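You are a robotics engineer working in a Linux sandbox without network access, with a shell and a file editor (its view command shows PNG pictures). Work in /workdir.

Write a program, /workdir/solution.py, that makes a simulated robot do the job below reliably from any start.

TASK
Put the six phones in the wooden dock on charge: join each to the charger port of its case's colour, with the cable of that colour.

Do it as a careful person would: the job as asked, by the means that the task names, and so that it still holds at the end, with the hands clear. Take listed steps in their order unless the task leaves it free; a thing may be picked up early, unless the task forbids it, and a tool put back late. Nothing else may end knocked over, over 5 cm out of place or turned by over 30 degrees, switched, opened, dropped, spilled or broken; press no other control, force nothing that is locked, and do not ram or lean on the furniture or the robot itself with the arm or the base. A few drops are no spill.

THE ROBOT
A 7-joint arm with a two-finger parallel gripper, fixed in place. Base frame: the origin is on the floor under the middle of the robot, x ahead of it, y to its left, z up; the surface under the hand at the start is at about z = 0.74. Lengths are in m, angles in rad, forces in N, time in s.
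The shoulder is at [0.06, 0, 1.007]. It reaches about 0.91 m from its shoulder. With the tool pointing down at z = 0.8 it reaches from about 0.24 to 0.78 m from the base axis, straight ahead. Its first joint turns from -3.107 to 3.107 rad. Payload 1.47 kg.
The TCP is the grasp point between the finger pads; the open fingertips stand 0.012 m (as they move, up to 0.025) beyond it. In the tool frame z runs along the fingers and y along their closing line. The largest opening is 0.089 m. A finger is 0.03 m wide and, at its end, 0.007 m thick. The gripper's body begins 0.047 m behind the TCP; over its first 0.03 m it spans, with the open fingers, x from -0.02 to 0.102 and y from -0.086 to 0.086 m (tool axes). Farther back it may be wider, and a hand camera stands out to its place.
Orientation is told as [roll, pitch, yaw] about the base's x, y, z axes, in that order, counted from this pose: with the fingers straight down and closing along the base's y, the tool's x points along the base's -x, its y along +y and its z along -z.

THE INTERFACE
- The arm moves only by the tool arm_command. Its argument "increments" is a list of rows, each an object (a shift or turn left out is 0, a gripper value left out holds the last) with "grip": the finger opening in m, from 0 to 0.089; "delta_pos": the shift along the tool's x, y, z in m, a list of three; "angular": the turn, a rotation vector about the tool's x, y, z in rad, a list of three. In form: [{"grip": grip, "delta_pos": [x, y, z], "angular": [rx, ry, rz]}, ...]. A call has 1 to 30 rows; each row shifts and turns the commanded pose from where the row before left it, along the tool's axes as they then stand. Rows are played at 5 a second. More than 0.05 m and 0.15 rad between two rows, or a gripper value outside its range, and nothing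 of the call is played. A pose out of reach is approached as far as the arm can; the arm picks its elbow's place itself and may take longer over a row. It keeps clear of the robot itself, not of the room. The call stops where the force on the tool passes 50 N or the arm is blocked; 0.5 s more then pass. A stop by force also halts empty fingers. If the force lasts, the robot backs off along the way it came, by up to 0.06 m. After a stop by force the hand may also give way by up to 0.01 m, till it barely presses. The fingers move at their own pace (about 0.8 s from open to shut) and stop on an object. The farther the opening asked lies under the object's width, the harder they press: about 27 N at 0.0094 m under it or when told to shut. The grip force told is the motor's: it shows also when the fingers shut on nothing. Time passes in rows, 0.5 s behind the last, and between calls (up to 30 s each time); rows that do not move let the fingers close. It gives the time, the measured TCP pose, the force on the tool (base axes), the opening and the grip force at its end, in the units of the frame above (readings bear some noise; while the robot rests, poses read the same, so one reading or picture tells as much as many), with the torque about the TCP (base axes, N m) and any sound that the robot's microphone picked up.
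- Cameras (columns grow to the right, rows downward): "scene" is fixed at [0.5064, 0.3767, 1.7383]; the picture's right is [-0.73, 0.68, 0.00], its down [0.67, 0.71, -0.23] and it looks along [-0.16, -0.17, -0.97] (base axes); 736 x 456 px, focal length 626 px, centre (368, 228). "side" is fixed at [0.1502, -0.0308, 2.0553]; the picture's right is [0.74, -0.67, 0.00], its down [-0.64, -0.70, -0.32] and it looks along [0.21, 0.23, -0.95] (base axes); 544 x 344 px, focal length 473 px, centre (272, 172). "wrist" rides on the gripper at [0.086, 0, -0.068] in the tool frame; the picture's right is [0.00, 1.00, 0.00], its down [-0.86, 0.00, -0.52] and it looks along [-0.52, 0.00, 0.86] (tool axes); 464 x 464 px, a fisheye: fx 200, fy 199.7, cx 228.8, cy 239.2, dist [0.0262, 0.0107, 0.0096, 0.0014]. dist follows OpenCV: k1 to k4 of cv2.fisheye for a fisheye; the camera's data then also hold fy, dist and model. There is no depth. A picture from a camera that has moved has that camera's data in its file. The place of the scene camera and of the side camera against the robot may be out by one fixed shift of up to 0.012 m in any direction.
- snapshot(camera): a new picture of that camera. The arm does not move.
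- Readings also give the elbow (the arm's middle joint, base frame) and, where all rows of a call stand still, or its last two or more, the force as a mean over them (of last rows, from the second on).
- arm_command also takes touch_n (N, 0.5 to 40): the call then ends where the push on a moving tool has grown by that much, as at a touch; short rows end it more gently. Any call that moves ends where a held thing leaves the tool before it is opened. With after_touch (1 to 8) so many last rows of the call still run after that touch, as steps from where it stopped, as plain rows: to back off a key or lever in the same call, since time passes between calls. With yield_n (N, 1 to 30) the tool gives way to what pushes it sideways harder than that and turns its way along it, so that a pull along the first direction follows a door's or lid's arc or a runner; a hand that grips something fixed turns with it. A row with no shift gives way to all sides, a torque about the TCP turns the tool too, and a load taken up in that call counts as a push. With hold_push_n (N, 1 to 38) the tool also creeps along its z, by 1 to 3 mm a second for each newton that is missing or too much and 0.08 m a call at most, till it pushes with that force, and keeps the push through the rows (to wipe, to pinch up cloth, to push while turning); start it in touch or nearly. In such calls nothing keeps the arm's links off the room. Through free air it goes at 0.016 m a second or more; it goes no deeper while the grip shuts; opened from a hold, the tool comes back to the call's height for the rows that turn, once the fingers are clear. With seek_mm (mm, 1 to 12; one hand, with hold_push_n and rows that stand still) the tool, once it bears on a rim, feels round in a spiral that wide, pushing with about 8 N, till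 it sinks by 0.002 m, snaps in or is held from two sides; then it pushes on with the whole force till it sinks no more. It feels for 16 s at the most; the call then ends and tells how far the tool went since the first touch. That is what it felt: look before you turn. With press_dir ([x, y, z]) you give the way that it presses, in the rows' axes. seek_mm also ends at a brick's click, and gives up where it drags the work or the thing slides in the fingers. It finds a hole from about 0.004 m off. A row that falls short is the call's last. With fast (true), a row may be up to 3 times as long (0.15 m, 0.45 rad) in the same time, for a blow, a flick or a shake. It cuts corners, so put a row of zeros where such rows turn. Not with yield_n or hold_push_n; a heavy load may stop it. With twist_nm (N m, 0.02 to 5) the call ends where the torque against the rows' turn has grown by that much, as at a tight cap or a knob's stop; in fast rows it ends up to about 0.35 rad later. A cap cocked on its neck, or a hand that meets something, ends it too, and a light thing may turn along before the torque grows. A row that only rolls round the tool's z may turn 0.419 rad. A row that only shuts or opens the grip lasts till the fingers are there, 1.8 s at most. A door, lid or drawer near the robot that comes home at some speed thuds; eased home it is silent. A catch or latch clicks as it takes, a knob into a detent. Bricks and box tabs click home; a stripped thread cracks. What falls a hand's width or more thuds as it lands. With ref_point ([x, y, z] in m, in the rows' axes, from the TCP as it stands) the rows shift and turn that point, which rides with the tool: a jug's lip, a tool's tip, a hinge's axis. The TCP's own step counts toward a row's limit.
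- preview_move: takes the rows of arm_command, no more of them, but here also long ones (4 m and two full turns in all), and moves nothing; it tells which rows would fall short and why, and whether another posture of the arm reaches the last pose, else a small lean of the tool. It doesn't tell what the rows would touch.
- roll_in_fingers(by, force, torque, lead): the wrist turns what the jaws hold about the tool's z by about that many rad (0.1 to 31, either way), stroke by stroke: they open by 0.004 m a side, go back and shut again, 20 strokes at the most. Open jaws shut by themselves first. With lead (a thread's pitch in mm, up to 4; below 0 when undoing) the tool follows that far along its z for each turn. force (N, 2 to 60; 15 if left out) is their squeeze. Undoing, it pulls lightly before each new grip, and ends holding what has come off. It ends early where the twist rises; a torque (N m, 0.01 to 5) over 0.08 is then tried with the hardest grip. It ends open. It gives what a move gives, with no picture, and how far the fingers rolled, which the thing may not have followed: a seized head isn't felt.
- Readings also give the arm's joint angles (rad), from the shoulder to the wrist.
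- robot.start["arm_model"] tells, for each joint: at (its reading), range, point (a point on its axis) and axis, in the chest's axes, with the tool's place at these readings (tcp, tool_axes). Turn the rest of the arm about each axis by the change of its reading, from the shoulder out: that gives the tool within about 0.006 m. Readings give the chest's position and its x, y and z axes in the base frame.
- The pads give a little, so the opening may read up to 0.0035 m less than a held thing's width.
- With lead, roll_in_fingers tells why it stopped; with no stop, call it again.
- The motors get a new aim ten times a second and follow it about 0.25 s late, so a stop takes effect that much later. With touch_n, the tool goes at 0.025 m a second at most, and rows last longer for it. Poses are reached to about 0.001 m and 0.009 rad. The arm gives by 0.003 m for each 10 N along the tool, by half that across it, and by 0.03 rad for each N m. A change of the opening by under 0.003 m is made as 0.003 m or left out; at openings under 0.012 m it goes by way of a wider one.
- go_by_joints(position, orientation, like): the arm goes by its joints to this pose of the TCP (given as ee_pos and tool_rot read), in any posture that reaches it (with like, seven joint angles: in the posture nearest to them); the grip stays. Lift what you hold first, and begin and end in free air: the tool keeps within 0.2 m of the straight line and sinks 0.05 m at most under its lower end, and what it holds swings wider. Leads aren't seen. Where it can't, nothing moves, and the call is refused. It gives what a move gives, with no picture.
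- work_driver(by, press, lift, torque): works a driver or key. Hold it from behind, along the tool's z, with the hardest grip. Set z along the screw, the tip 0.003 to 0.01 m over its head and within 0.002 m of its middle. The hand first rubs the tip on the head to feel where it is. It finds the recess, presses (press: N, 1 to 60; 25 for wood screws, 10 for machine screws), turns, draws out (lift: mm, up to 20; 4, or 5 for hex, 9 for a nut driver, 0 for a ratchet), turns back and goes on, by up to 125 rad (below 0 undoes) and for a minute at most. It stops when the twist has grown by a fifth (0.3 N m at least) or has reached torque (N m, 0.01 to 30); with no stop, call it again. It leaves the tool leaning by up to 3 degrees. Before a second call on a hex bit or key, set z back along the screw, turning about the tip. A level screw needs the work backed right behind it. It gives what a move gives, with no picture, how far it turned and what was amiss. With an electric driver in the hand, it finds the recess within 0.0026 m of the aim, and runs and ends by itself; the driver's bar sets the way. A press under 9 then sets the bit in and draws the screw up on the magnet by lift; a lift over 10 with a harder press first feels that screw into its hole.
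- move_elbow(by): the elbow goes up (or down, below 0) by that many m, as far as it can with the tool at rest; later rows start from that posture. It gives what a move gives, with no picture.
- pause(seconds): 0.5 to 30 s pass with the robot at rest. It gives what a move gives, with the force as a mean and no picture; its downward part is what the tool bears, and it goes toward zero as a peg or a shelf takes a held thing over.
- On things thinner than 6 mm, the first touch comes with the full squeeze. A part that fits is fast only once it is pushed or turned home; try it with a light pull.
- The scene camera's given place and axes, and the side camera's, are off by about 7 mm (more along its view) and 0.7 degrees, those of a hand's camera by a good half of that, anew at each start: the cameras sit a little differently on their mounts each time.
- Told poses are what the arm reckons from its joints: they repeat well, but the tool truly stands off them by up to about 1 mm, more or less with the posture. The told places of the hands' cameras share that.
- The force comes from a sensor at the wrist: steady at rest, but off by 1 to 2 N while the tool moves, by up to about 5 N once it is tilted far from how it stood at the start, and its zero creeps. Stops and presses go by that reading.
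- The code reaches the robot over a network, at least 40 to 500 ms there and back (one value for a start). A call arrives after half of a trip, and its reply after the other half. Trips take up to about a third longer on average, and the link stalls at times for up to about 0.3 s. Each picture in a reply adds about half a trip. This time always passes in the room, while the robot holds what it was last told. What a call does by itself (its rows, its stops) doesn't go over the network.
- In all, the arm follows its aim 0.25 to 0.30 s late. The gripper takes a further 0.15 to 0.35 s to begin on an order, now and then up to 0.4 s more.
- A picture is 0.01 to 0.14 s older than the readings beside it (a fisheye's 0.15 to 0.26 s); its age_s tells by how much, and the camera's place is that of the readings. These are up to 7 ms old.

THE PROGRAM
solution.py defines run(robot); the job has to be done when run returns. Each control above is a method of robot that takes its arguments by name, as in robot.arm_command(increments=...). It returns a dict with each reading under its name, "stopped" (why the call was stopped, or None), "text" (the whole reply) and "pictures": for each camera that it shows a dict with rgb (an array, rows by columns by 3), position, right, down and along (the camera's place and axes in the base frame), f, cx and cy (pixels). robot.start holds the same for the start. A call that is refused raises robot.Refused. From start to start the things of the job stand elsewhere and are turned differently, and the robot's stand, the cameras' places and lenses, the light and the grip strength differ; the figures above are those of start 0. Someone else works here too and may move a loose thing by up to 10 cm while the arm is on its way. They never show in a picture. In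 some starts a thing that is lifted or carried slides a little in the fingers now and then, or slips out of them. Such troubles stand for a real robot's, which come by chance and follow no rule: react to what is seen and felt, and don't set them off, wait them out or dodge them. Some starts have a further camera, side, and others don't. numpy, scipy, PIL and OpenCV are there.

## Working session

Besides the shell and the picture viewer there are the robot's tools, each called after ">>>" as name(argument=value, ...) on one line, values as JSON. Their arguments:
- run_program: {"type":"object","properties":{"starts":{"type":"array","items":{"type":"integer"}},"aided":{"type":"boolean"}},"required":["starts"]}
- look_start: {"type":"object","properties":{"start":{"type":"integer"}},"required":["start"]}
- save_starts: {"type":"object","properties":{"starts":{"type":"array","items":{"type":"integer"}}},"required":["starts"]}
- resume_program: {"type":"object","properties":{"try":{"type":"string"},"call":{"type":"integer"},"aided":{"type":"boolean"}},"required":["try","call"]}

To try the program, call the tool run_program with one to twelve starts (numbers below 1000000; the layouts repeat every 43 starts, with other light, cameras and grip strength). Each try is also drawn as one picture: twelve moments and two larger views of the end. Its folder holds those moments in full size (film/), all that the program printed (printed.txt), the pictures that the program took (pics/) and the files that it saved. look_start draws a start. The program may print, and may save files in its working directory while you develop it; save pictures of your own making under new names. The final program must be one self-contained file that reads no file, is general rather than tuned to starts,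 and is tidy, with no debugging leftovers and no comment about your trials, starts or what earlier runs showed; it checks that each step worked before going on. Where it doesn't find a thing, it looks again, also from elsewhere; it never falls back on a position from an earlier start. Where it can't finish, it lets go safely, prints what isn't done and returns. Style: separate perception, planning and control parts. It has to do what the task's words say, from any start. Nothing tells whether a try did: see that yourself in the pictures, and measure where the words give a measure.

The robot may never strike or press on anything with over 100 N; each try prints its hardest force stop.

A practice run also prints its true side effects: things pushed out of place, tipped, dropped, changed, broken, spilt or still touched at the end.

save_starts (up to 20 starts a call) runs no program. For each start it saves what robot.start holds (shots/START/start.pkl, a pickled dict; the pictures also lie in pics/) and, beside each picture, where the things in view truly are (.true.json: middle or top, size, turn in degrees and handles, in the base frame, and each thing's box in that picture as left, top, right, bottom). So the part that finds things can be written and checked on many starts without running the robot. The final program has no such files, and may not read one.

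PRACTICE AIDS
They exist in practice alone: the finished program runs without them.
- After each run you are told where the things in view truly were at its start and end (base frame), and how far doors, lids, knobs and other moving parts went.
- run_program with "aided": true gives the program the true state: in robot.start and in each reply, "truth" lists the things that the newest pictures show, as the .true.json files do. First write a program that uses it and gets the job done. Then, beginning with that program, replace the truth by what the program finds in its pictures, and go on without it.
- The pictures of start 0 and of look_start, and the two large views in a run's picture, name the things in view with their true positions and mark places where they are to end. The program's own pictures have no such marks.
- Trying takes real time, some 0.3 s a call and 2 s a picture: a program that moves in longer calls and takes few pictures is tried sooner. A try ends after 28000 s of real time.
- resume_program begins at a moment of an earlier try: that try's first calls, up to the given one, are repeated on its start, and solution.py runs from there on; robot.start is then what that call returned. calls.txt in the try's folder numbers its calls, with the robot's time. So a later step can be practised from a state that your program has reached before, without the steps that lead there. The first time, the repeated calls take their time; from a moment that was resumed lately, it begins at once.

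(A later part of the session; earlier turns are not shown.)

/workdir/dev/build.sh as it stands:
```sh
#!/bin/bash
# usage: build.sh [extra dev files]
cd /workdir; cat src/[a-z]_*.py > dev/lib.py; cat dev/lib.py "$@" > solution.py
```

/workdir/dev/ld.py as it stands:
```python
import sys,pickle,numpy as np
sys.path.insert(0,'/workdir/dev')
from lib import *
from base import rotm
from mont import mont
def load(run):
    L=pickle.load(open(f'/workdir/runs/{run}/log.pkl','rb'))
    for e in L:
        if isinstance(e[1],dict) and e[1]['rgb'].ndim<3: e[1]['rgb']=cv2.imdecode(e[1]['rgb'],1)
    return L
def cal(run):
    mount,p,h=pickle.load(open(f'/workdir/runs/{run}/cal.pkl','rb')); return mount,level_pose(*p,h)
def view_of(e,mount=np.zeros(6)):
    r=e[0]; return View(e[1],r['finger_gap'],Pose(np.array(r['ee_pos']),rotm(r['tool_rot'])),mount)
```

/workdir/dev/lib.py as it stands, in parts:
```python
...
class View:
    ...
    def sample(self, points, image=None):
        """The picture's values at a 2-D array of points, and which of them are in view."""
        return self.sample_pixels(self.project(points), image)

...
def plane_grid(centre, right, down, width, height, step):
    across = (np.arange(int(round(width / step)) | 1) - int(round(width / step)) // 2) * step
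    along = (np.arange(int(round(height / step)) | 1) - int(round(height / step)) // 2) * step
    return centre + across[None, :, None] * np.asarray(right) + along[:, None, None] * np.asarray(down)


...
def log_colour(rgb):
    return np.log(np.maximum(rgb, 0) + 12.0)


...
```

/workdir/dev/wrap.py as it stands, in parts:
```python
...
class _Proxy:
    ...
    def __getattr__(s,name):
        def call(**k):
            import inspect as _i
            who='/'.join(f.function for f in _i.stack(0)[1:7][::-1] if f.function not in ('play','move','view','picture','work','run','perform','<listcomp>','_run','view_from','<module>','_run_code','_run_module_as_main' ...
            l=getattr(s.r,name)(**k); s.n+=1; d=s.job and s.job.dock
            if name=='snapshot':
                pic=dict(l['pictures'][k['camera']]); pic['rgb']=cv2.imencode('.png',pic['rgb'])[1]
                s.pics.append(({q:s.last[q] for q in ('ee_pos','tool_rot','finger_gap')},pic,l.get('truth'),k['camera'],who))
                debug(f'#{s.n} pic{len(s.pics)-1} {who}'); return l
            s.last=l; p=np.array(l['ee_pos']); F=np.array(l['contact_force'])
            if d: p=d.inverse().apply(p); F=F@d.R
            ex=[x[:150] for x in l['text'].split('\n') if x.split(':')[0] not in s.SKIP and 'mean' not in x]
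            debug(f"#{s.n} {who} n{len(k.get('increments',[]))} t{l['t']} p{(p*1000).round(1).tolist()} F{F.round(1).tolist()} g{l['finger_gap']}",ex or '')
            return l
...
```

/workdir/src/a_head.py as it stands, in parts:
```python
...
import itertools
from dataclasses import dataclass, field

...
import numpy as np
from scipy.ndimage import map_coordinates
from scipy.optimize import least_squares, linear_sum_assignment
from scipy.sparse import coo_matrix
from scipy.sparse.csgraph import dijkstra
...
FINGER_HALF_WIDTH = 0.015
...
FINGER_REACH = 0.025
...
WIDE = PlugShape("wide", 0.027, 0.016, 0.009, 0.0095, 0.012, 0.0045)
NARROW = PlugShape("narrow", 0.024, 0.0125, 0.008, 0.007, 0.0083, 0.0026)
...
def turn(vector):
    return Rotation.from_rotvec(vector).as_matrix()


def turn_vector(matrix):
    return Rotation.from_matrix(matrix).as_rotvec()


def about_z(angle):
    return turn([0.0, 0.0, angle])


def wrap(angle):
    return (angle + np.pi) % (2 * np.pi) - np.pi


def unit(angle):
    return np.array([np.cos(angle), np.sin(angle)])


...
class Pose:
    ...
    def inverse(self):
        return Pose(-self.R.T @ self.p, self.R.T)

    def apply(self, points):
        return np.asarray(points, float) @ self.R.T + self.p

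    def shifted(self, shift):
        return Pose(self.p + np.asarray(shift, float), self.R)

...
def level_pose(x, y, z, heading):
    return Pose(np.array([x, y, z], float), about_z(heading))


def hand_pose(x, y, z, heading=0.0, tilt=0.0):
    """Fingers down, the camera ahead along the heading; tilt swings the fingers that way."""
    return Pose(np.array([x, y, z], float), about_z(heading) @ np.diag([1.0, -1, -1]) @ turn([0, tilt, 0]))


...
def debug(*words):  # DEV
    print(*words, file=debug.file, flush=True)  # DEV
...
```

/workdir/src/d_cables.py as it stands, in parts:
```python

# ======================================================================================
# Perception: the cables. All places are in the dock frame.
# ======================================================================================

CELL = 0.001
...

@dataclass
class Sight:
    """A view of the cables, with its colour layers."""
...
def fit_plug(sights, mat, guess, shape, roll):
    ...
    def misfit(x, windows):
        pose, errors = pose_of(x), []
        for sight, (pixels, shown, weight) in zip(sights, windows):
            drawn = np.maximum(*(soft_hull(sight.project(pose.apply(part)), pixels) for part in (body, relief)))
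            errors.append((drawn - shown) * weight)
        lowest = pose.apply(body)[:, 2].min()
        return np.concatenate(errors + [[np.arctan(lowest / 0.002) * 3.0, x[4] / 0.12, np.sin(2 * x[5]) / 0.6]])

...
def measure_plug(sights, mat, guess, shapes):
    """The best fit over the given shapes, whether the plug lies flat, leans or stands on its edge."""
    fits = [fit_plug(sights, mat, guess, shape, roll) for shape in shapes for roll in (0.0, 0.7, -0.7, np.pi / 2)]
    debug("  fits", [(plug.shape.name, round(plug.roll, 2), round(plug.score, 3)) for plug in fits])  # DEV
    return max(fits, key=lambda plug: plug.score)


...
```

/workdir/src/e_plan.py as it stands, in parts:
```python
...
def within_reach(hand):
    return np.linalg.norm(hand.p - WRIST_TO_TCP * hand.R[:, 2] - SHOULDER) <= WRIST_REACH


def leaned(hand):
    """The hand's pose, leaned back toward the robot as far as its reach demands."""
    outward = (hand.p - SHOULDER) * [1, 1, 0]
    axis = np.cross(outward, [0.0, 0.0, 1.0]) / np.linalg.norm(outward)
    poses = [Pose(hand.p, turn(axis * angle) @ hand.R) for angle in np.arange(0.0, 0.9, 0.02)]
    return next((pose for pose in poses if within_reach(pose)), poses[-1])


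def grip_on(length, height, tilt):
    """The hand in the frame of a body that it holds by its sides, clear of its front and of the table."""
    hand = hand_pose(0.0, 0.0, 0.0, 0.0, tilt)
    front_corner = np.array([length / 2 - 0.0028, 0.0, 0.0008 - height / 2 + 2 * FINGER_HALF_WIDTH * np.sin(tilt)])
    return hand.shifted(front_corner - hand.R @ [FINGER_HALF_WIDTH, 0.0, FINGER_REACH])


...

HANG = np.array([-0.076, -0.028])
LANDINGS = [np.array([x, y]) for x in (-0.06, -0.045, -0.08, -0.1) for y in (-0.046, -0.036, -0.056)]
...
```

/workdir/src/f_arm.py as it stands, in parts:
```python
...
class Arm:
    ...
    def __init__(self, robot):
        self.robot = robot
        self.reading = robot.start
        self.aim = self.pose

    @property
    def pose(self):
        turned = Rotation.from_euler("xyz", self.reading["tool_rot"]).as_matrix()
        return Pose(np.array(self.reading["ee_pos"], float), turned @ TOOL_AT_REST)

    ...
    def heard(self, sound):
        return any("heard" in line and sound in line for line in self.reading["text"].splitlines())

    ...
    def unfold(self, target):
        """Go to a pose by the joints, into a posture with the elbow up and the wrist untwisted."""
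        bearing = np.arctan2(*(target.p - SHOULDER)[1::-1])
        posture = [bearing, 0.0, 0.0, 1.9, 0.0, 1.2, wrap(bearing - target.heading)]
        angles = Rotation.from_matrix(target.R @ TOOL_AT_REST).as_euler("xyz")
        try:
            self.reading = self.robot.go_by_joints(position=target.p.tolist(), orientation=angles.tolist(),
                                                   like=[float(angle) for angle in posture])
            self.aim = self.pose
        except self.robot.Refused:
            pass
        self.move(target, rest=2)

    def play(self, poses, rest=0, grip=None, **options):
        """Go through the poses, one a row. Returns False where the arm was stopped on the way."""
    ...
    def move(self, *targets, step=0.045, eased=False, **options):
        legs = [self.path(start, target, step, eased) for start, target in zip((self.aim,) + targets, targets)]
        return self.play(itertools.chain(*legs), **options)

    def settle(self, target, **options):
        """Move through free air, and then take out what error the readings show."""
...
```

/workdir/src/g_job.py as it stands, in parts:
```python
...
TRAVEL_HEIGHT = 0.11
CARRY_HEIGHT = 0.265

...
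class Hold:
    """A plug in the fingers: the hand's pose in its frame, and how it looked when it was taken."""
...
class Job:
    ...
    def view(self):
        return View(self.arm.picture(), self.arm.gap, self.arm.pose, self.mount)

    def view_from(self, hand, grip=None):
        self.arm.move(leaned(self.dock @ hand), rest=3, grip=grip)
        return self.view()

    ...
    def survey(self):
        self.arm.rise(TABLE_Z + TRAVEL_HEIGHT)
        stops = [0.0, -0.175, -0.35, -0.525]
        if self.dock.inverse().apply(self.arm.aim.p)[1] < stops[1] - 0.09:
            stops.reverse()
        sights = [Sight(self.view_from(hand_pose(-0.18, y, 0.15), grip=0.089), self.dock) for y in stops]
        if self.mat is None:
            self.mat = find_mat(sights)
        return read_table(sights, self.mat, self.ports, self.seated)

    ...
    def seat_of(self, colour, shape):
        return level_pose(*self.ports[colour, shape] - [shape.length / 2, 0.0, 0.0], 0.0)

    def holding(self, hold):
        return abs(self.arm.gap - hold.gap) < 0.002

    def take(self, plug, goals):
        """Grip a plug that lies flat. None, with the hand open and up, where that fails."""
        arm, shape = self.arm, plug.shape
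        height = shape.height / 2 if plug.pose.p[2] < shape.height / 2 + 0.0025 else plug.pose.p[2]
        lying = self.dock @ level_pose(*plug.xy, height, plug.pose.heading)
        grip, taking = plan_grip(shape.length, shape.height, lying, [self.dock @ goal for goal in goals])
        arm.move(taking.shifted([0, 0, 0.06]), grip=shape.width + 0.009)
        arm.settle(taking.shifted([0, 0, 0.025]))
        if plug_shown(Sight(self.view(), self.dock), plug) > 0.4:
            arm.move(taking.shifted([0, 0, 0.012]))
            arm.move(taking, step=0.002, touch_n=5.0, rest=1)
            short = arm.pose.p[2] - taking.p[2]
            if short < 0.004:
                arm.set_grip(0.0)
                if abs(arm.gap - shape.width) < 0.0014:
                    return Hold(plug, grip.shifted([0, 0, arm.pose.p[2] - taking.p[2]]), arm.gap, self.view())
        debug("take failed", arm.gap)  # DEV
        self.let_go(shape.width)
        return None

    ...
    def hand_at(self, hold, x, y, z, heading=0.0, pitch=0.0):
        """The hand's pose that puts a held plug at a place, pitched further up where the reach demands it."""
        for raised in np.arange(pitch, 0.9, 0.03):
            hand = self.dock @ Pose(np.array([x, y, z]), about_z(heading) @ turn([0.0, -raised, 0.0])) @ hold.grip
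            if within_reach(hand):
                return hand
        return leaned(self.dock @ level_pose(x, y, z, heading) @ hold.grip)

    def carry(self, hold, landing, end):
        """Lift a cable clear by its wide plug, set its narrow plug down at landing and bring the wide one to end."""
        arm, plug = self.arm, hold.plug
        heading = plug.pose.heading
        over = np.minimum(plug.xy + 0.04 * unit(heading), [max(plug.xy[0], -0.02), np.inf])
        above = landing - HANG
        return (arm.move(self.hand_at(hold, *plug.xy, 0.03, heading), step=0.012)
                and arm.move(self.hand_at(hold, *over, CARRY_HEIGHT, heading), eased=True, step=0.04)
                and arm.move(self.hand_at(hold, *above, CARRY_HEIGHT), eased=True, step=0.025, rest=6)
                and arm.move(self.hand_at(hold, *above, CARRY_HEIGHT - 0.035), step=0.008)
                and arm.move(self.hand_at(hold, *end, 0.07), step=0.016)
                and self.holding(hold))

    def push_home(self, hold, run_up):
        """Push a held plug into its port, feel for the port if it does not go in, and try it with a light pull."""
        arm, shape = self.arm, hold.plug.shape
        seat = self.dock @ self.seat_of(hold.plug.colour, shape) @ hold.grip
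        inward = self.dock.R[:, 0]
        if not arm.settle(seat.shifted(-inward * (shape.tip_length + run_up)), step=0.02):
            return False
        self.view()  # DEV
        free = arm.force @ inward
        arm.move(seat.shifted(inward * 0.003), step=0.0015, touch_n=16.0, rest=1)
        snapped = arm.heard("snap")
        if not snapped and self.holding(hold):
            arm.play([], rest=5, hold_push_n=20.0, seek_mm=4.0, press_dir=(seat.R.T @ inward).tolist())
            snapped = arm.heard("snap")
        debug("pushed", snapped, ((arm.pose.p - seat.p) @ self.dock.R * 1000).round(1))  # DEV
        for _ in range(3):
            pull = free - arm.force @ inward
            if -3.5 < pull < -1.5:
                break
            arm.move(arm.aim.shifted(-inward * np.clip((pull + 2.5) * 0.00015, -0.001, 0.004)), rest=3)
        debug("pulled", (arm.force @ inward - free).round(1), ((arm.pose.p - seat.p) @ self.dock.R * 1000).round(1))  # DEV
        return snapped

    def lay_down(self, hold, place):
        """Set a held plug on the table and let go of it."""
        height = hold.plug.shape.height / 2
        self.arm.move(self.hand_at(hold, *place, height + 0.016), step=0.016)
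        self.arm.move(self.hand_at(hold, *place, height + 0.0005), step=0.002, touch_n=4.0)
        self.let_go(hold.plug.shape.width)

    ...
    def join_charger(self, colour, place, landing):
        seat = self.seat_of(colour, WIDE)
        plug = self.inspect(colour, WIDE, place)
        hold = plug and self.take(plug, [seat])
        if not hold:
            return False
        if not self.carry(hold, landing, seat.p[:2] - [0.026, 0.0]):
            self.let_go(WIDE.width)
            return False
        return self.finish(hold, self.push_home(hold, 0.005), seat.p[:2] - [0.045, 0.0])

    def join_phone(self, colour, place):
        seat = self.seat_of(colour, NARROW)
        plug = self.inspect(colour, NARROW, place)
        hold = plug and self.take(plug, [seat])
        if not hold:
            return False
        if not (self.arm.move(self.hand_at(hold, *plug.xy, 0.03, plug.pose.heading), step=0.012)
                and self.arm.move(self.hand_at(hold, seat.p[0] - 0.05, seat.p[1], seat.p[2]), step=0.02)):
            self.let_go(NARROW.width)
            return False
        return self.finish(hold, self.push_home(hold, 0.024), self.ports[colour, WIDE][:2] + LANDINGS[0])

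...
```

View /workdir/tmp/m.png

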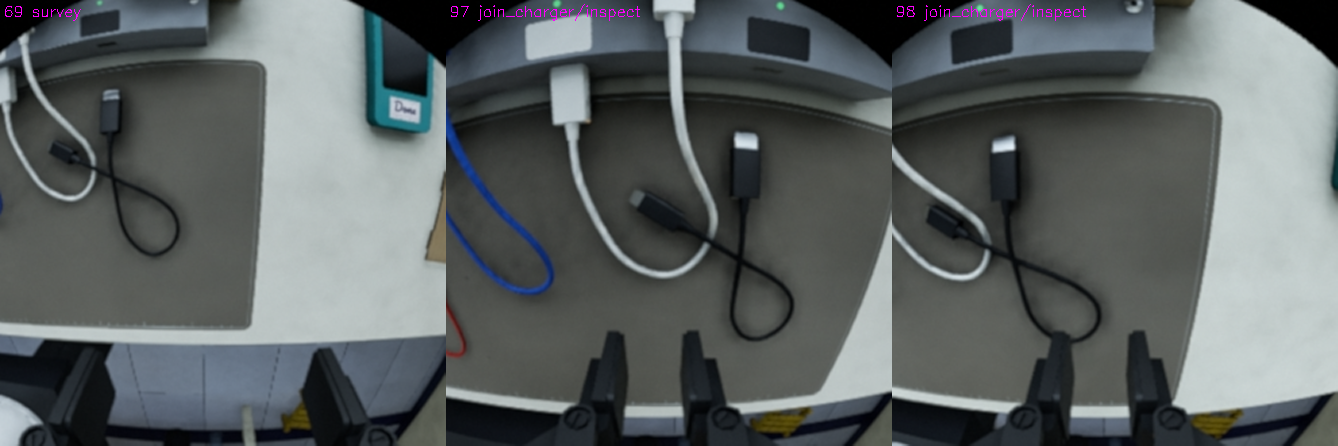

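```bash
cd /workdir && python3 - <<'E'
import re
def sub(path,a,b,cnt=1):
    s=open(path).read(); assert s.count(a)>=1,(path,a[:60]); open(path,'w').write(s.replace(a,b,cnt))
def between(path,a,b,new):
    s=open(path).read(); i=s.index(a); j=s.index(b,i); open(path,'w').write(s[:i]+new+s[j:])

between('src/e_plan.py','def grip_on(','\n\n# ======================================================================================\n# Planning: which','''def resting_pose(plug):
    """A measured plug's pose as the closing fingers will line it up, with small errors in height and pitch taken out."""
    shape = plug.shape
    pitch = plug.pitch if abs(plug.pitch) > 0.08 else 0.0
    lowest = max(shape.height / 2 + shape.length / 2 * abs(np.sin(pitch)),
                 shape.tip_height / 2 - (shape.length / 2 + shape.tip_length) * np.sin(pitch))
    height = lowest if plug.pose.p[2] < lowest + 0.003 else plug.pose.p[2] - 0.001
    return Pose(np.array([*plug.xy, height]), about_z(plug.pose.heading) @ turn([0.0, -pitch, 0.0]))


def grip_on(shape, lying, tilt):
    """The hand in the frame of a plug that it holds by its sides, clear of its front and of what it lies on."""
    hand = hand_pose(0.0, 0.0, 0.0, 0.0, tilt)
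    corner = np.array([shape.length / 2 - 0.0028, 0.0, -shape.height / 2])
    hand = hand.shifted(corner - hand.R @ [FINGER_HALF_WIDTH, 0.0, FINGER_REACH])
    ends = [[side * FINGER_HALF_WIDTH, 0.0, FINGER_REACH] for side in (1, -1)]
    ground = lying.apply([[side * shape.length / 2, 0.0, -shape.height / 2] for side in (1, -1)])[:, 2].min()
    return hand.shifted([0.0, 0.0, max(ground + 0.0008 - (lying @ hand).apply(ends)[:, 2].min(), 0.0)])


def plan_grip(shape, lying, goals):
    """The least tilted grip that reaches a plug where it lies and at its goals, and the hand's pose for taking it.

    For the taking alone the hand may also roll a little: the closing fingers line the plug up.
    """
    tilts = max(-np.arcsin(lying.R[2, 0]), 0.0) + np.arange(0.0, 0.5, 0.025)
    for tilt, roll in sorted(itertools.product(tilts, (0.0, 0.08, -0.08, 0.16, -0.16)),
                             key=lambda pair: pair[0] + 1.5 * abs(pair[1])):
        grip = grip_on(shape, lying, tilt)
        taking = lying @ Pose(np.array([0.0, 0.0, 0.012 * abs(roll)]), turn([roll, 0.0, 0.0])) @ grip
        if within_reach(taking) and all(within_reach(goal @ grip) for goal in goals):
            break
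    return grip, taking
''')
sub('src/e_plan.py','HANG = np.array([-0.076, -0.028])','HANG = np.array([-0.061, -0.032])')
sub('src/d_cables.py','for roll in (0.0, 0.7, -0.7, np.pi / 2)]','for roll in (0.0, np.pi / 2)]')
sub('src/d_cables.py','x[4] / 0.12,','x[4] / 0.2,')
open('src/d_cables.py','a').write('''

def body_ends(view, shape, grip):
    """Where a held plug's body seems to end in front and behind, along its own axis."""
    step = 0.00025
    strip = plane_grid(np.array([0.0, 0.0, shape.height / 2]), [1, 0, 0], [0, 1, 0], shape.length + 0.03,
                       shape.width - 0.005, step)
    logs = log_colour(view.sample((view.hand @ grip.inverse()).apply(strip))[0])
    across, along = abs(strip[:, 0, 1]), strip[0, :, 0]
    ends = []
    for side, rows in ((1, across < shape.tip_width / 2 - 0.0015), (-1, across > 0.0025)):
        profile = gaussian_filter1d(logs[rows].mean(axis=0), 0.0008 / step, axis=0, order=1)
        change = np.linalg.norm(profile, axis=1) + 2 * np.linalg.norm(profile - profile.mean(axis=1, keepdims=True), axis=1)
        change *= (along * side > shape.length / 2 - 0.009) & (along * side < shape.length / 2 + 0.009)
        peaks = find_peaks(change, height=0.6 * change.max())[0][::side]
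        ends.append(along[peaks[0]] if len(peaks) else np.nan)
    return np.array(ends)


def slide_in_fingers(before, after, shape, grip):
    """How far a held plug has sunk in the fingers between two pictures; 0 where they do not clearly show it."""
    shifts = body_ends(after, shape, grip) - body_ends(before, shape, grip)
    eye = (grip @ after.hand.inverse()).apply(after.camera.p)
    debug("slide", (shifts * 1000).round(1))  # DEV
    if not (shifts.min() > 0.0006 and shifts.mean() > 0.0012 and np.ptp(shifts) < 0.004):
        return 0.0
    return float(shifts.mean() * eye[2] / eye[0])
''')
sub('src/a_head.py','from scipy.ndimage import map_coordinates\n','from scipy.ndimage import gaussian_filter1d, map_coordinates\n')
sub('src/a_head.py','from scipy.sparse import coo','from scipy.signal import find_peaks\nfrom scipy.sparse import coo')
sub('src/a_head.py','dataclass, field','dataclass')
sub('src/f_arm.py','''            self.aim = self.pose
        except''','''            self.aim = self.pose if self.reading["stopped"] else target
        except''')
sub('src/f_arm.py','        self.move(target, rest=2)\n\n    def play','            self.move(target, rest=2)\n\n    def play')
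sub('src/f_arm.py','''            pass
''','')
sub('src/g_job.py','CARRY_HEIGHT = 0.265','HANG_HEIGHT = 0.265\nCARRY_HEIGHT = 0.335')
sub('src/g_job.py','''        sights = [Sight(self.view_from(hand_pose(-0.18, y, 0.15), grip=0.089), self.dock) for y in stops]
''','''        self.arm.move(leaned(self.dock @ hand_pose(-0.18, stops[0], 0.15)), grip=0.089)
        self.arm.unfold(self.arm.aim)
        sights = [Sight(self.view_from(hand_pose(-0.18, y, 0.15)), self.dock) for y in stops]
''')
sub('src/g_job.py','''        height = shape.height / 2 if plug.pose.p[2] < shape.height / 2 + 0.0025 else plug.pose.p[2]
        lying = self.dock @ level_pose(*plug.xy, height, plug.pose.heading)
        grip, taking = plan_grip(shape.length, shape.height, lying, [self.dock @ goal for goal in goals])
''','''        grip, taking = plan_grip(shape, self.dock @ resting_pose(plug), [self.dock @ goal for goal in goals])
        debug("grip", (grip.p * 1000).round(1), turn_vector(grip.R.T @ hand_pose(0, 0, 0).R).round(2), taking.R[:, 2].round(2))  # DEV
''')
between('src/g_job.py','    def carry(','    def lay_down(','''    def carry(self, hold, landing, end):
        """Lift a cable clear by its wide plug, set its narrow plug down at landing and bring the wide one to end."""
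        arm, plug = self.arm, hold.plug
        heading = plug.pose.heading
        over = np.clip(plug.xy + 0.04 * unit(heading), [-0.2, -np.inf], [-0.05, np.inf])
        above = landing - HANG
        return (arm.move(self.hand_at(hold, *plug.xy, plug.pose.p[2] + 0.025, heading, plug.pitch), step=0.012)
                and arm.move(self.hand_at(hold, *over, CARRY_HEIGHT, heading), eased=True, step=0.04)
                and arm.move(self.hand_at(hold, min(above[0], -0.07), above[1], CARRY_HEIGHT), eased=True, step=0.03)
                and arm.move(self.hand_at(hold, *above, HANG_HEIGHT), eased=True, step=0.02, rest=5)
                and arm.move(self.hand_at(hold, *above, HANG_HEIGHT - 0.035), step=0.008)
                and arm.move(self.hand_at(hold, *end, 0.07), step=0.016)
                and self.holding(hold))

    def push_home(self, hold, run_up):
        """Push a held plug into its port till it snaps, and feel for the port if it meets the rim."""
        arm, shape = self.arm, hold.plug.shape
        seat = self.dock @ self.seat_of(hold.plug.colour, shape) @ hold.grip
        inward = self.dock.R[:, 0]
        if not arm.move(seat.shifted(-inward * (shape.tip_length + run_up)), step=0.02, rest=2):
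            return False
        seat = seat.shifted([0.0, 0.0, slide_in_fingers(hold.look, self.view(), shape, hold.grip)])
        if not arm.settle(seat.shifted(-inward * (shape.tip_length + 0.004)), step=0.004):
            return False

        def short():
            return (seat.p - arm.pose.p) @ inward

        arm.move(seat.shifted(inward * 0.005), step=0.0015, touch_n=17.0, rest=1)
        for action in ("push", "feel", "push"):
            debug("pushed", arm.heard("snap"), ((arm.pose.p - seat.p) @ self.dock.R * 1000).round(1))  # DEV
            if arm.heard("snap") or not self.holding(hold):
                break
            if action == "feel":
                arm.move(arm.pose.shifted(-inward * max(shape.tip_length + 0.002 - short(), 0.002)), step=0.003)
                arm.play([], rest=5, hold_push_n=22.0, seek_mm=5.0, press_dir=(seat.R.T @ inward).tolist())
            elif short() < shape.tip_length - 0.003:
                arm.move(arm.pose, arm.pose.shifted(inward * 0.016), step=0.0015, touch_n=27.0, rest=1)
        snapped = arm.heard("snap")
        arm.move(arm.pose, step=0.004)
        return snapped

''')
sub('src/g_job.py','self.push_home(hold, 0.005), seat.p[:2] - [0.045, 0.0])','self.push_home(hold, 0.014), seat.p[:2] - [0.045, 0.0])')
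sub('src/g_job.py','seat.p[:2] - [0.026, 0.0]):','seat.p[:2] - [0.028, 0.0]):')
sub('src/g_job.py','self.hand_at(hold, *plug.xy, 0.03, plug.pose.heading), step=0.012)','self.hand_at(hold, *plug.xy, plug.pose.p[2] + 0.025, plug.pose.heading, plug.pitch), step=0.012)')
sub('dev/wrap.py',"g{l['finger_gap']}\"","g{l['finger_gap']} j{l['joint angles'][2]}\"")
E
sed -n '/def unfold/,/def play/p' src/f_arm.py; bash dev/build.sh dev/wrap.py; cd dev; cat > t5.py <<'E'
from ld import *
run='013_start7'; L=load(run); mount,dock=cal(run)
pairs=[(25,26,WIDE),(30,31,NARROW),(39,40,WIDE),(44,45,NARROW),(53,54,WIDE),(58,59,NARROW),(67,68,WIDE),(100,101,WIDE),(127,128,WIDE),(132,133,NARROW),(141,142,WIDE),(146,147,NARROW)]
for a,b,s in pairs:
    g=grip_on(s,level_pose(0,0,s.height/2,0),0); print(a,g.p,[(body_ends(view_of(L[k],mount),s,g)*1000).round(1) for k in (a,b)],slide_in_fingers(view_of(L[a],mount),view_of(L[b],mount),s,g))
E
python3 t5.py | grep -v ^slide
```

```text
    def unfold(self, target):
        """Go to a pose by the joints, into a posture with the elbow up and the wrist untwisted."""
        bearing = np.arctan2(*(target.p - SHOULDER)[1::-1])
        posture = [bearing, 0.0, 0.0, 1.9, 0.0, 1.2, wrap(bearing - target.heading)]
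        angles = Rotation.from_matrix(target.R @ TOOL_AT_REST).as_euler("xyz")
        try:
            self.reading = self.robot.go_by_joints(position=target.p.tolist(), orientation=angles.tolist(),
                                                   like=[float(angle) for angle in posture])
            self.aim = self.pose if self.reading["stopped"] else target
        except self.robot.Refused:
            self.move(target, rest=2)

    def play(self, poses, rest=0, grip=None, **options):
25 [-0.0043  0.      0.0213] [array([ 13.2, -12.5]), array([ 16.8, -11.8])] 0.0023307732019112416
30 [-0.0058  0.      0.0218] [array([ 12.2, -11.2]), array([ 12. , -10.2])] 0.0
39 [-0.0043  0.      0.0213] [array([ 13.8, -14. ]), array([ 16., -10.])] 0.0034088393794691457
44 [-0.0058  0.      0.0218] [array([ 14. , -11.2]), array([ 15. , -11.5])] 0.0
53 [-0.0043  0.      0.0213] [array([ 14. , -11.5]), array([ 16.2, -11. ])] 0.0
58 [-0.0058  0.      0.0218] [array([ 15.8, -10.5]), array([12.2, -9.5])] 0.0
67 [-0.0043  0.      0.0213] [array([ 12.2, -13.8]), array([ 12.2, -13.5])] 0.0
100 [-0.0043  0.      0.0213] [array([ 14. , -14.8]), array([ 14. , -14.5])] 0.0
127 [-0.0043  0.      0.0213] [array([ 16.5, -13. ]), array([ 16.5, -11. ])] 0.0
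132 [-0.0058  0.      0.0218] [array([  8.5, -11. ]), array([ 11.5, -10.8])] 0.0
141 [-0.0043  0.      0.0213] [array([ 18., -12.]), array([ 16.8, -12.2])] 0.0
146 [-0.0058  0.      0.0218] [array([ 14.8, -12.2]), array([ 11. , -10.5])] 0.0
```

```bash
cd /workdir && python3 - <<'E'
def sub(path,a,b,cnt=1):
    s=open(path).read(); assert s.count(a)>=1,(path,a[:60]); open(path,'w').write(s.replace(a,b,cnt))
sub('src/d_cables.py','shifts.min() > 0.0006 and shifts.mean() > 0.0012','shifts.min() > 0.0015')
sub('src/g_job.py','''                    return Hold(plug, grip.shifted([0, 0, arm.pose.p[2] - taking.p[2]]), arm.gap, self.view())
''','''                    hold = Hold(plug, grip.shifted([0, 0, short]), arm.gap, self.view())
                    if arm.move(taking.shifted([0, 0, 0.025]), step=0.0125, rest=1) and self.holding(hold):
                        self.view()  # DEV
                        return hold
''')
sub('src/g_job.py','''(arm.move(self.hand_at(hold, *plug.xy, plug.pose.p[2] + 0.025, heading, plug.pitch), step=0.012)
                and arm.move(''','''(arm.move(''')
sub('src/g_job.py','''        if not (self.arm.move(self.hand_at(hold, *plug.xy, plug.pose.p[2] + 0.025, plug.pose.heading, plug.pitch), step=0.012)
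                and self.arm.move(self.hand_at(hold, seat.p[0] - 0.05, seat.p[1], seat.p[2]), step=0.02)):''','''        if not self.arm.move(self.hand_at(hold, seat.p[0] - 0.05, seat.p[1], seat.p[2]), step=0.02):''')
E
bash dev/build.sh dev/wrap.py; python3 -c "import ast;ast.parse(open('solution.py').read())"
```

```text
(no output)
```

>>> run_program(starts=[10,3,5], aided=true)

```text
start 10: the program ran to its end; ended at 673 s after 478 calls; force stops 0; side effects: none; picture: runs/015_start10/film.png
truly, at the start (base frame, m): green usb cable middle [0.367, 0.378, 0.742]; green wide plug middle [0.398, 0.455, 0.744], turned -37.0 degrees; green narrow plug middle [0.434, 0.429, 0.744], turned -37.0 degrees; black usb cable middle [0.361, 0.331, 0.744]; black wide plug middle [0.439, 0.359, 0.745], turned -87.0 degrees; black narrow plug middle [0.444, 0.315, 0.744], turned -86.0 degrees; red usb cable middle [0.473, 0.204, 0.742]; red wide plug middle [0.49, 0.286, 0.744], turned -27.0 degrees; red narrow plug middle [0.529, 0.266, 0.744], turned -27.0 degrees; white usb cable middle [0.542, 0.16, 0.742]; white wide plug middle [0.599, 0.221, 0.744], turned -58.0 degrees; white narrow plug middle [0.622, 0.184, 0.744], turned -58.0 degrees; yellow usb cable middle [0.626, 0.147, 0.742]; yellow wide plug middle [0.7, 0.191, 0.744], turned -80.0 degrees; yellow narrow plug middle [0.708, 0.148, 0.744], turned -80.0 degrees; blue usb cable middle [0.644, -0.055, 0.742]
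truly, at the end (base frame, m): green usb cable middle [0.571, 0.285, 0.772]; green wide plug middle [0.584, 0.355, 0.761], turned -38.0 degrees; green narrow plug middle [0.639, 0.348, 0.797], turned -45.0 degrees; black usb cable middle [0.76, 0.097, 0.77]; black wide plug middle [0.775, 0.166, 0.762], turned -44.0 degrees; black narrow plug middle [0.83, 0.156, 0.797], turned -45.0 degrees; red usb cable middle [0.441, 0.417, 0.768]; red wide plug middle [0.457, 0.486, 0.763], turned -45.0 degrees; red narrow plug middle [0.511, 0.476, 0.797], turned -45.0 degrees; white usb cable middle [0.696, 0.161, 0.769]; white wide plug middle [0.711, 0.23, 0.762], turned -45.0 degrees; white narrow plug middle [0.766, 0.22, 0.797], turned -45.0 degrees; yellow usb cable middle [0.511, 0.35, 0.77]; yellow wide plug middle [0.521, 0.422, 0.762], turned -45.0 degrees; yellow narrow plug middle [0.575, 0.412, 0.797], turned -45.0 degrees; blue usb cable middle [0.592, 0.218, 0.747]
Not done: these plugs are not in: blue narrow.

start 3: the program ran to its end; ended at 1075 s after 577 calls; force stops 0; side effects: none; picture: runs/015_start3/film.png
truly, at the start (base frame, m): green usb cable middle [0.347, 0.36, 0.742]; green wide plug middle [0.39, 0.431, 0.744], turned -47.0 degrees; green narrow plug middle [0.421, 0.399, 0.744], turned -47.0 degrees; black usb cable middle [0.424, 0.259, 0.742]; black wide plug middle [0.451, 0.338, 0.744], turned -34.0 degrees; black narrow plug middle [0.487, 0.314, 0.744], turned -34.0 degrees; red usb cable middle [0.413, 0.158, 0.742]; red wide plug middle [0.475, 0.214, 0.744], turned -63.0 degrees; red narrow plug middle [0.495, 0.175, 0.744], turned -63.0 degrees; white usb cable middle [0.501, 0.145, 0.742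]; white wide plug middle [0.574, 0.19, 0.744], turned -82.0 degrees; white narrow plug middle [0.58, 0.147, 0.744], turned -82.0 degrees; yellow usb cable middle [0.656, 0.064, 0.748]; yellow wide plug middle [0.683, 0.144, 0.744], turned -38.0 degrees; yellow narrow plug middle [0.718, 0.117, 0.744], turned -38.0 degrees; blue usb cable middle [0.599, 0.037, 0.742]
truly, at the end (base frame, m): green usb cable middle [0.534, 0.254, 0.768]; green wide plug middle [0.548, 0.322, 0.763], turned -45.0 degrees; green narrow plug middle [0.603, 0.313, 0.797], turned -45.0 degrees; black usb cable middle [0.725, 0.063, 0.766]; black wide plug middle [0.741, 0.132, 0.762], turned -45.0 degrees; black narrow plug middle [0.794, 0.122, 0.797], turned -45.0 degrees; red usb cable middle [0.406, 0.381, 0.768]; red wide plug middle [0.422, 0.45, 0.762], turned -45.0 degrees; red narrow plug middle [0.476, 0.44, 0.797], turned -45.0 degrees; white usb cable middle [0.673, 0.121, 0.767]; white wide plug middle [0.677, 0.195, 0.761], turned -43.0 degrees; white narrow plug middle [0.731, 0.185, 0.796], turned -45.0 degrees; yellow usb cable middle [0.473, 0.314, 0.774]; yellow wide plug middle [0.485, 0.385, 0.76], turned -42.0 degrees; yellow narrow plug middle [0.539, 0.377, 0.797], turned -45.0 degrees; blue usb cable middle [0.599, 0.191, 0.764]
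All six phones are on charge.

start 5: the program ran to its end; ended at 746 s after 479 calls; force stops 1, the hardest at 50 N; side effects: none; picture: runs/015_start5/film.png
truly, at the start (base frame, m): green usb cable middle [0.245, 0.34, 0.743]; green wide plug middle [0.307, 0.397, 0.744], turned -62.0 degrees; green narrow plug middle [0.326, 0.359, 0.745], turned -62.0 degrees; black usb cable middle [0.308, 0.35, 0.742]; black wide plug middle [0.38, 0.392, 0.744], turned -75.0 degrees; black narrow plug middle [0.392, 0.35, 0.744], turned -74.0 degrees; red usb cable middle [0.422, 0.33, 0.742]; red wide plug middle [0.462, 0.407, 0.744], turned -52.0 degrees; red narrow plug middle [0.49, 0.372, 0.744], turned -52.0 degrees; white usb cable middle [0.532, 0.204, 0.742]; white wide plug middle [0.574, 0.276, 0.744], turned -45.0 degrees; white narrow plug middle [0.605, 0.245, 0.744], turned -45.0 degrees; yellow usb cable middle [0.56, 0.1, 0.742]; yellow wide plug middle [0.58, 0.181, 0.744], turned -29.0 degrees; yellow narrow plug middle [0.619, 0.16, 0.744], turned -29.0 degrees; blue usb cable middle [0.577, 0.021, 0.742]
truly, at the end (base frame, m): green usb cable middle [0.534, 0.34, 0.782]; green wide plug middle [0.546, 0.394, 0.76], turned -54.0 degrees; green narrow plug middle [0.603, 0.384, 0.797], turned -45.0 degrees; black usb cable middle [0.725, 0.133, 0.767]; black wide plug middle [0.74, 0.203, 0.761], turned -45.0 degrees; black narrow plug middle [0.794, 0.192, 0.797], turned -45.0 degrees; red usb cable middle [0.416, 0.448, 0.77]; red wide plug middle [0.421, 0.521, 0.762], turned -45.0 degrees; red narrow plug middle [0.475, 0.511, 0.797], turned -45.0 degrees; white usb cable middle [0.66, 0.197, 0.769]; white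 wide plug middle [0.676, 0.266, 0.762], turned -45.0 degrees; white narrow plug middle [0.731, 0.256, 0.797], turned -45.0 degrees; yellow usb cable middle [0.41, 0.38, 0.747]; yellow wide plug middle [0.486, 0.458, 0.762], turned -45.0 degrees; yellow narrow plug middle [0.466, 0.364, 0.751], turned -42.0 degrees; blue usb cable middle [0.557, 0.255, 0.747]
Not done: these plugs are not in: yellow narrow, blue narrow.
```

```bash
cd /workdir; ls -la --time-style=full-iso runs/015_start*/log.txt runs/015_start*/solution.py; cat > dev/lg.sh <<'E'
#!/bin/bash
# brief log: steps, measurements and anything heard or stopped
grep -vE '^(  fits|calibrate|dock cost|cases|parking|plan )' runs/$1/log.txt | grep -E '^[^#]|\[["'"'"']' | sed -E "s/; the commanded pose[^]]*//; s/the force on the tool changed by as much as was asked/TOUCH/; s/stopped in row/row/; s/join_charger/JC/; s/join_phone/JP/; s/the tool went since the first touch/went/; s/ j-?[0-9.]+//; s/ +/ /g" | cut -c1-${2:-170}
E
chmod +x dev/lg.sh; dev/lg.sh 015_start10
```

```text
-rw-r--r-- 1 agent agent 40263 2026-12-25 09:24:14.135662978 +0000 runs/015_start10/log.txt
-rw-r--r-- 1 agent agent 62507 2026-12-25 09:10:30.551933414 +0000 runs/015_start10/solution.py
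-rw-r--r-- 1 agent agent 50488 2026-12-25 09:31:40.990783103 +0000 runs/015_start3/log.txt
-rw-r--r-- 1 agent agent 62507 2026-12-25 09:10:31.678240043 +0000 runs/015_start3/solution.py
-rw-r--r-- 1 agent agent 47056 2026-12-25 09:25:22.633175877 +0000 runs/015_start5/log.txt
-rw-r--r-- 1 agent agent 62507 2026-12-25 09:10:28.405515576 +0000 runs/015_start5/solution.py
STEP wide black [-0.116 -0.076] [-0.06 -0.496]
plug black wide [-115.7 -75.8 6.7] h -43 p -4 r 6 0.97
grip [-7.3 0. 23. ] [ 0. -0.12 0. ] [ 0.12 0. -0.99]
slide [-1.2 -5.8]
#53 JC/push_home n14 t90.4 p[-22.0, -450.6, 45.3] F[3.9, -2.2, -0.5] g0.0161 ['heard: snap', "row 13: TOUCH]
pushed True [-1.2 -0.6 0.2]
plug black narrow [ -43.4 -518. 4.8] h -17 p 2 r 6 0.98
grip [-13.9 0. 25.6] [ 0. -0.38 0. ] [ 0.32 0.17 -0.93]
slide [-0.5 0.3]
#76 JP/push_home n12 t118.5 p[5.6, -496.5, 82.4] F[-8.7, 1.6, 1.2] g0.0125 ['heard: snap']
pushed True [ 1.5 -1.5 0.1]
STEP park red [-0.132 -0.164] [-0.175 -0.16 ]
plug red wide [-131.6 -164.6 5.3] h 18 p -1 r 5 0.98
grip [-4.3 0. 21.3] [0. 0. 0.] [ 0. 0. -1.]
STEP wide green [-0.077 0.021] [-0.06 -0.226]
plug green wide [-77.3 20.2 5.7] h 7 p -1 r 10 0.98
grip [-4.3 0. 21.3] [0. 0. 0.] [ 0. 0. -1.]
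slide [-0.3 0.3]
#147 JC/push_home n14 t225.0 p[-17.3, -180.4, 44.6] F[-8.1, -0.4, 1.9] g0.0161 ['heard: snap']
pushed True [ 0.5 -0.4 0.3]
plug green narrow [ -45.7 -252.8 4.8] h -20 p 2 r 4 0.98
grip [-5.8 0. 21.8] [0. 0. 0.] [ 0. 0. -1.]
slide [-1.5 0.8]
#170 JP/push_home n12 t252.8 p[12.3, -225.8, 78.6] F[-12.7, 1.3, 5.3] g0.0125 ['heard: snap']
pushed True [ 0.1 -0.8 0.2]
STEP wide red [-0.176 -0.113] [-0.06 -0.046]
plug red wide [-174.5 -114.4 6.6] h -5 p -2 r 8 0.98
grip [-4.3 0. 21.3] [0. 0. 0.] [ 0. 0. -1.]
slide [-0.5 0.7]
#206 JC/push_home n14 t306.8 p[-17.7, -0.2, 44.0] F[6.3, 0.6, -2.5] g0.0161 ['heard: snap', "row 14: TOUCH]
pushed True [ 0.1 -0.2 0.4]
plug red narrow [-41.3 -68.5 5. ] h -18 p 2 r -7 0.98
grip [-5.8 0. 21.8] [0. 0. 0.] [ 0. 0. -1.]
slide [0. 0.8]
#229 JP/push_home n12 t334.7 p[12.8, -45.0, 79.4] F[-13.9, -1.0, 5.5] g0.0125 ['heard: snap']
pushed True [ 0.6 -0. 0.3]
STEP wide yellow [-0.05 -0.379] [-0.06 -0.136]
plug yellow wide [ -50.3 -378.8 6. ] h -35 p -3 r -5 0.97
grip [-4.3 0. 21.3] [0. 0. 0.] [ 0. 0. -1.]
slide [1. 2.]
#266 JC/push_home n14 t392.9 p[-19.7, -90.2, 43.7] F[6.0, -0.1, -2.6] g0.0161 ['heard: snap', "row 12: TOUCH]
pushed True [-1.9 -0.2 0.1]
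plug yellow narrow [ -42.1 -161.3 5.5] h -23 p 3 r -9 0.95
grip [-5.8 0. 21.8] [0. 0. 0.] [ 0. 0. -1.]
#280 JP/take n8 t409.3 p[-47.2, -159.2, 30.2] F[-0.4, 0.0, 0.6] g0.0209 ["row 8: TOUCH]
take failed 0.0209
STEP narrow yellow [-0.042 -0.161] None
plug yellow narrow [ -42.5 -160.7 5.5] h -23 p -2 r -4 0.95
grip [-5.8 0. 21.8] [0. 0. 0.] [ 0. 0. -1.]
slide [-3. -0.5]
#311 JP/push_home n12 t448.5 p[12.5, -135.2, 78.6] F[-14.4, 0.4, 5.2] g0.0125 ['heard: snap']
pushed True [ 0.3 -0.2 -0.2]
STEP wide white [-0.1 -0.286] [-0.06 -0.406]
plug white wide [ -99.8 -287.1 6.8] h -14 p -1 r 8 0.98
grip [-4.3 0. 21.3] [0. 0. 0.] [ 0. 0. -1.]
slide [-0.5 0.5]
#349 JC/push_home n14 t504.9 p[-18.7, -360.5, 43.1] F[4.7, -1.9, -1.5] g0.0161 ['heard: snap', "row 13: TOUCH]
pushed True [-0.9 -0.5 0.1]
plug white narrow [ -43. -426.9 5.5] h -17 p -1 r -10 0.97
grip [-9.4 0. 23.8] [ 0. -0.15 0. ] [ 0.13 0.07 -0.99]
slide [-7.3 0. ]
#375 JP/push_home n12 t536.9 p[9.3, -406.3, 80.8] F[-9.4, 1.9, 3.0] g0.0125 ['heard: snap']
pushed True [ 0.7 -1.3 0.4]
STEP wide blue [-0.2 -0.462] [-0.06 -0.316]
plug blue wide [-199.4 -462.4 5.7] h 24 p -1 r 13 0.97
grip [-4.3 0. 21.3] [0. 0. 0.] [ 0. 0. -1.]
slide [3.5 0.3]
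#413 JC/push_home n14 t594.3 p[-19.2, -270.5, 43.6] F[4.9, -1.8, -1.3] g0.0161 ['heard: snap', "row 13: TOUCH]
pushed True [-1.4 -0.5 -0. ]
STEP narrow blue [-0.046 -0.34 ] None
STEP narrow blue [-0.046 -0.34 ] None
STEP narrow blue [-0.046 -0.34 ] None
```

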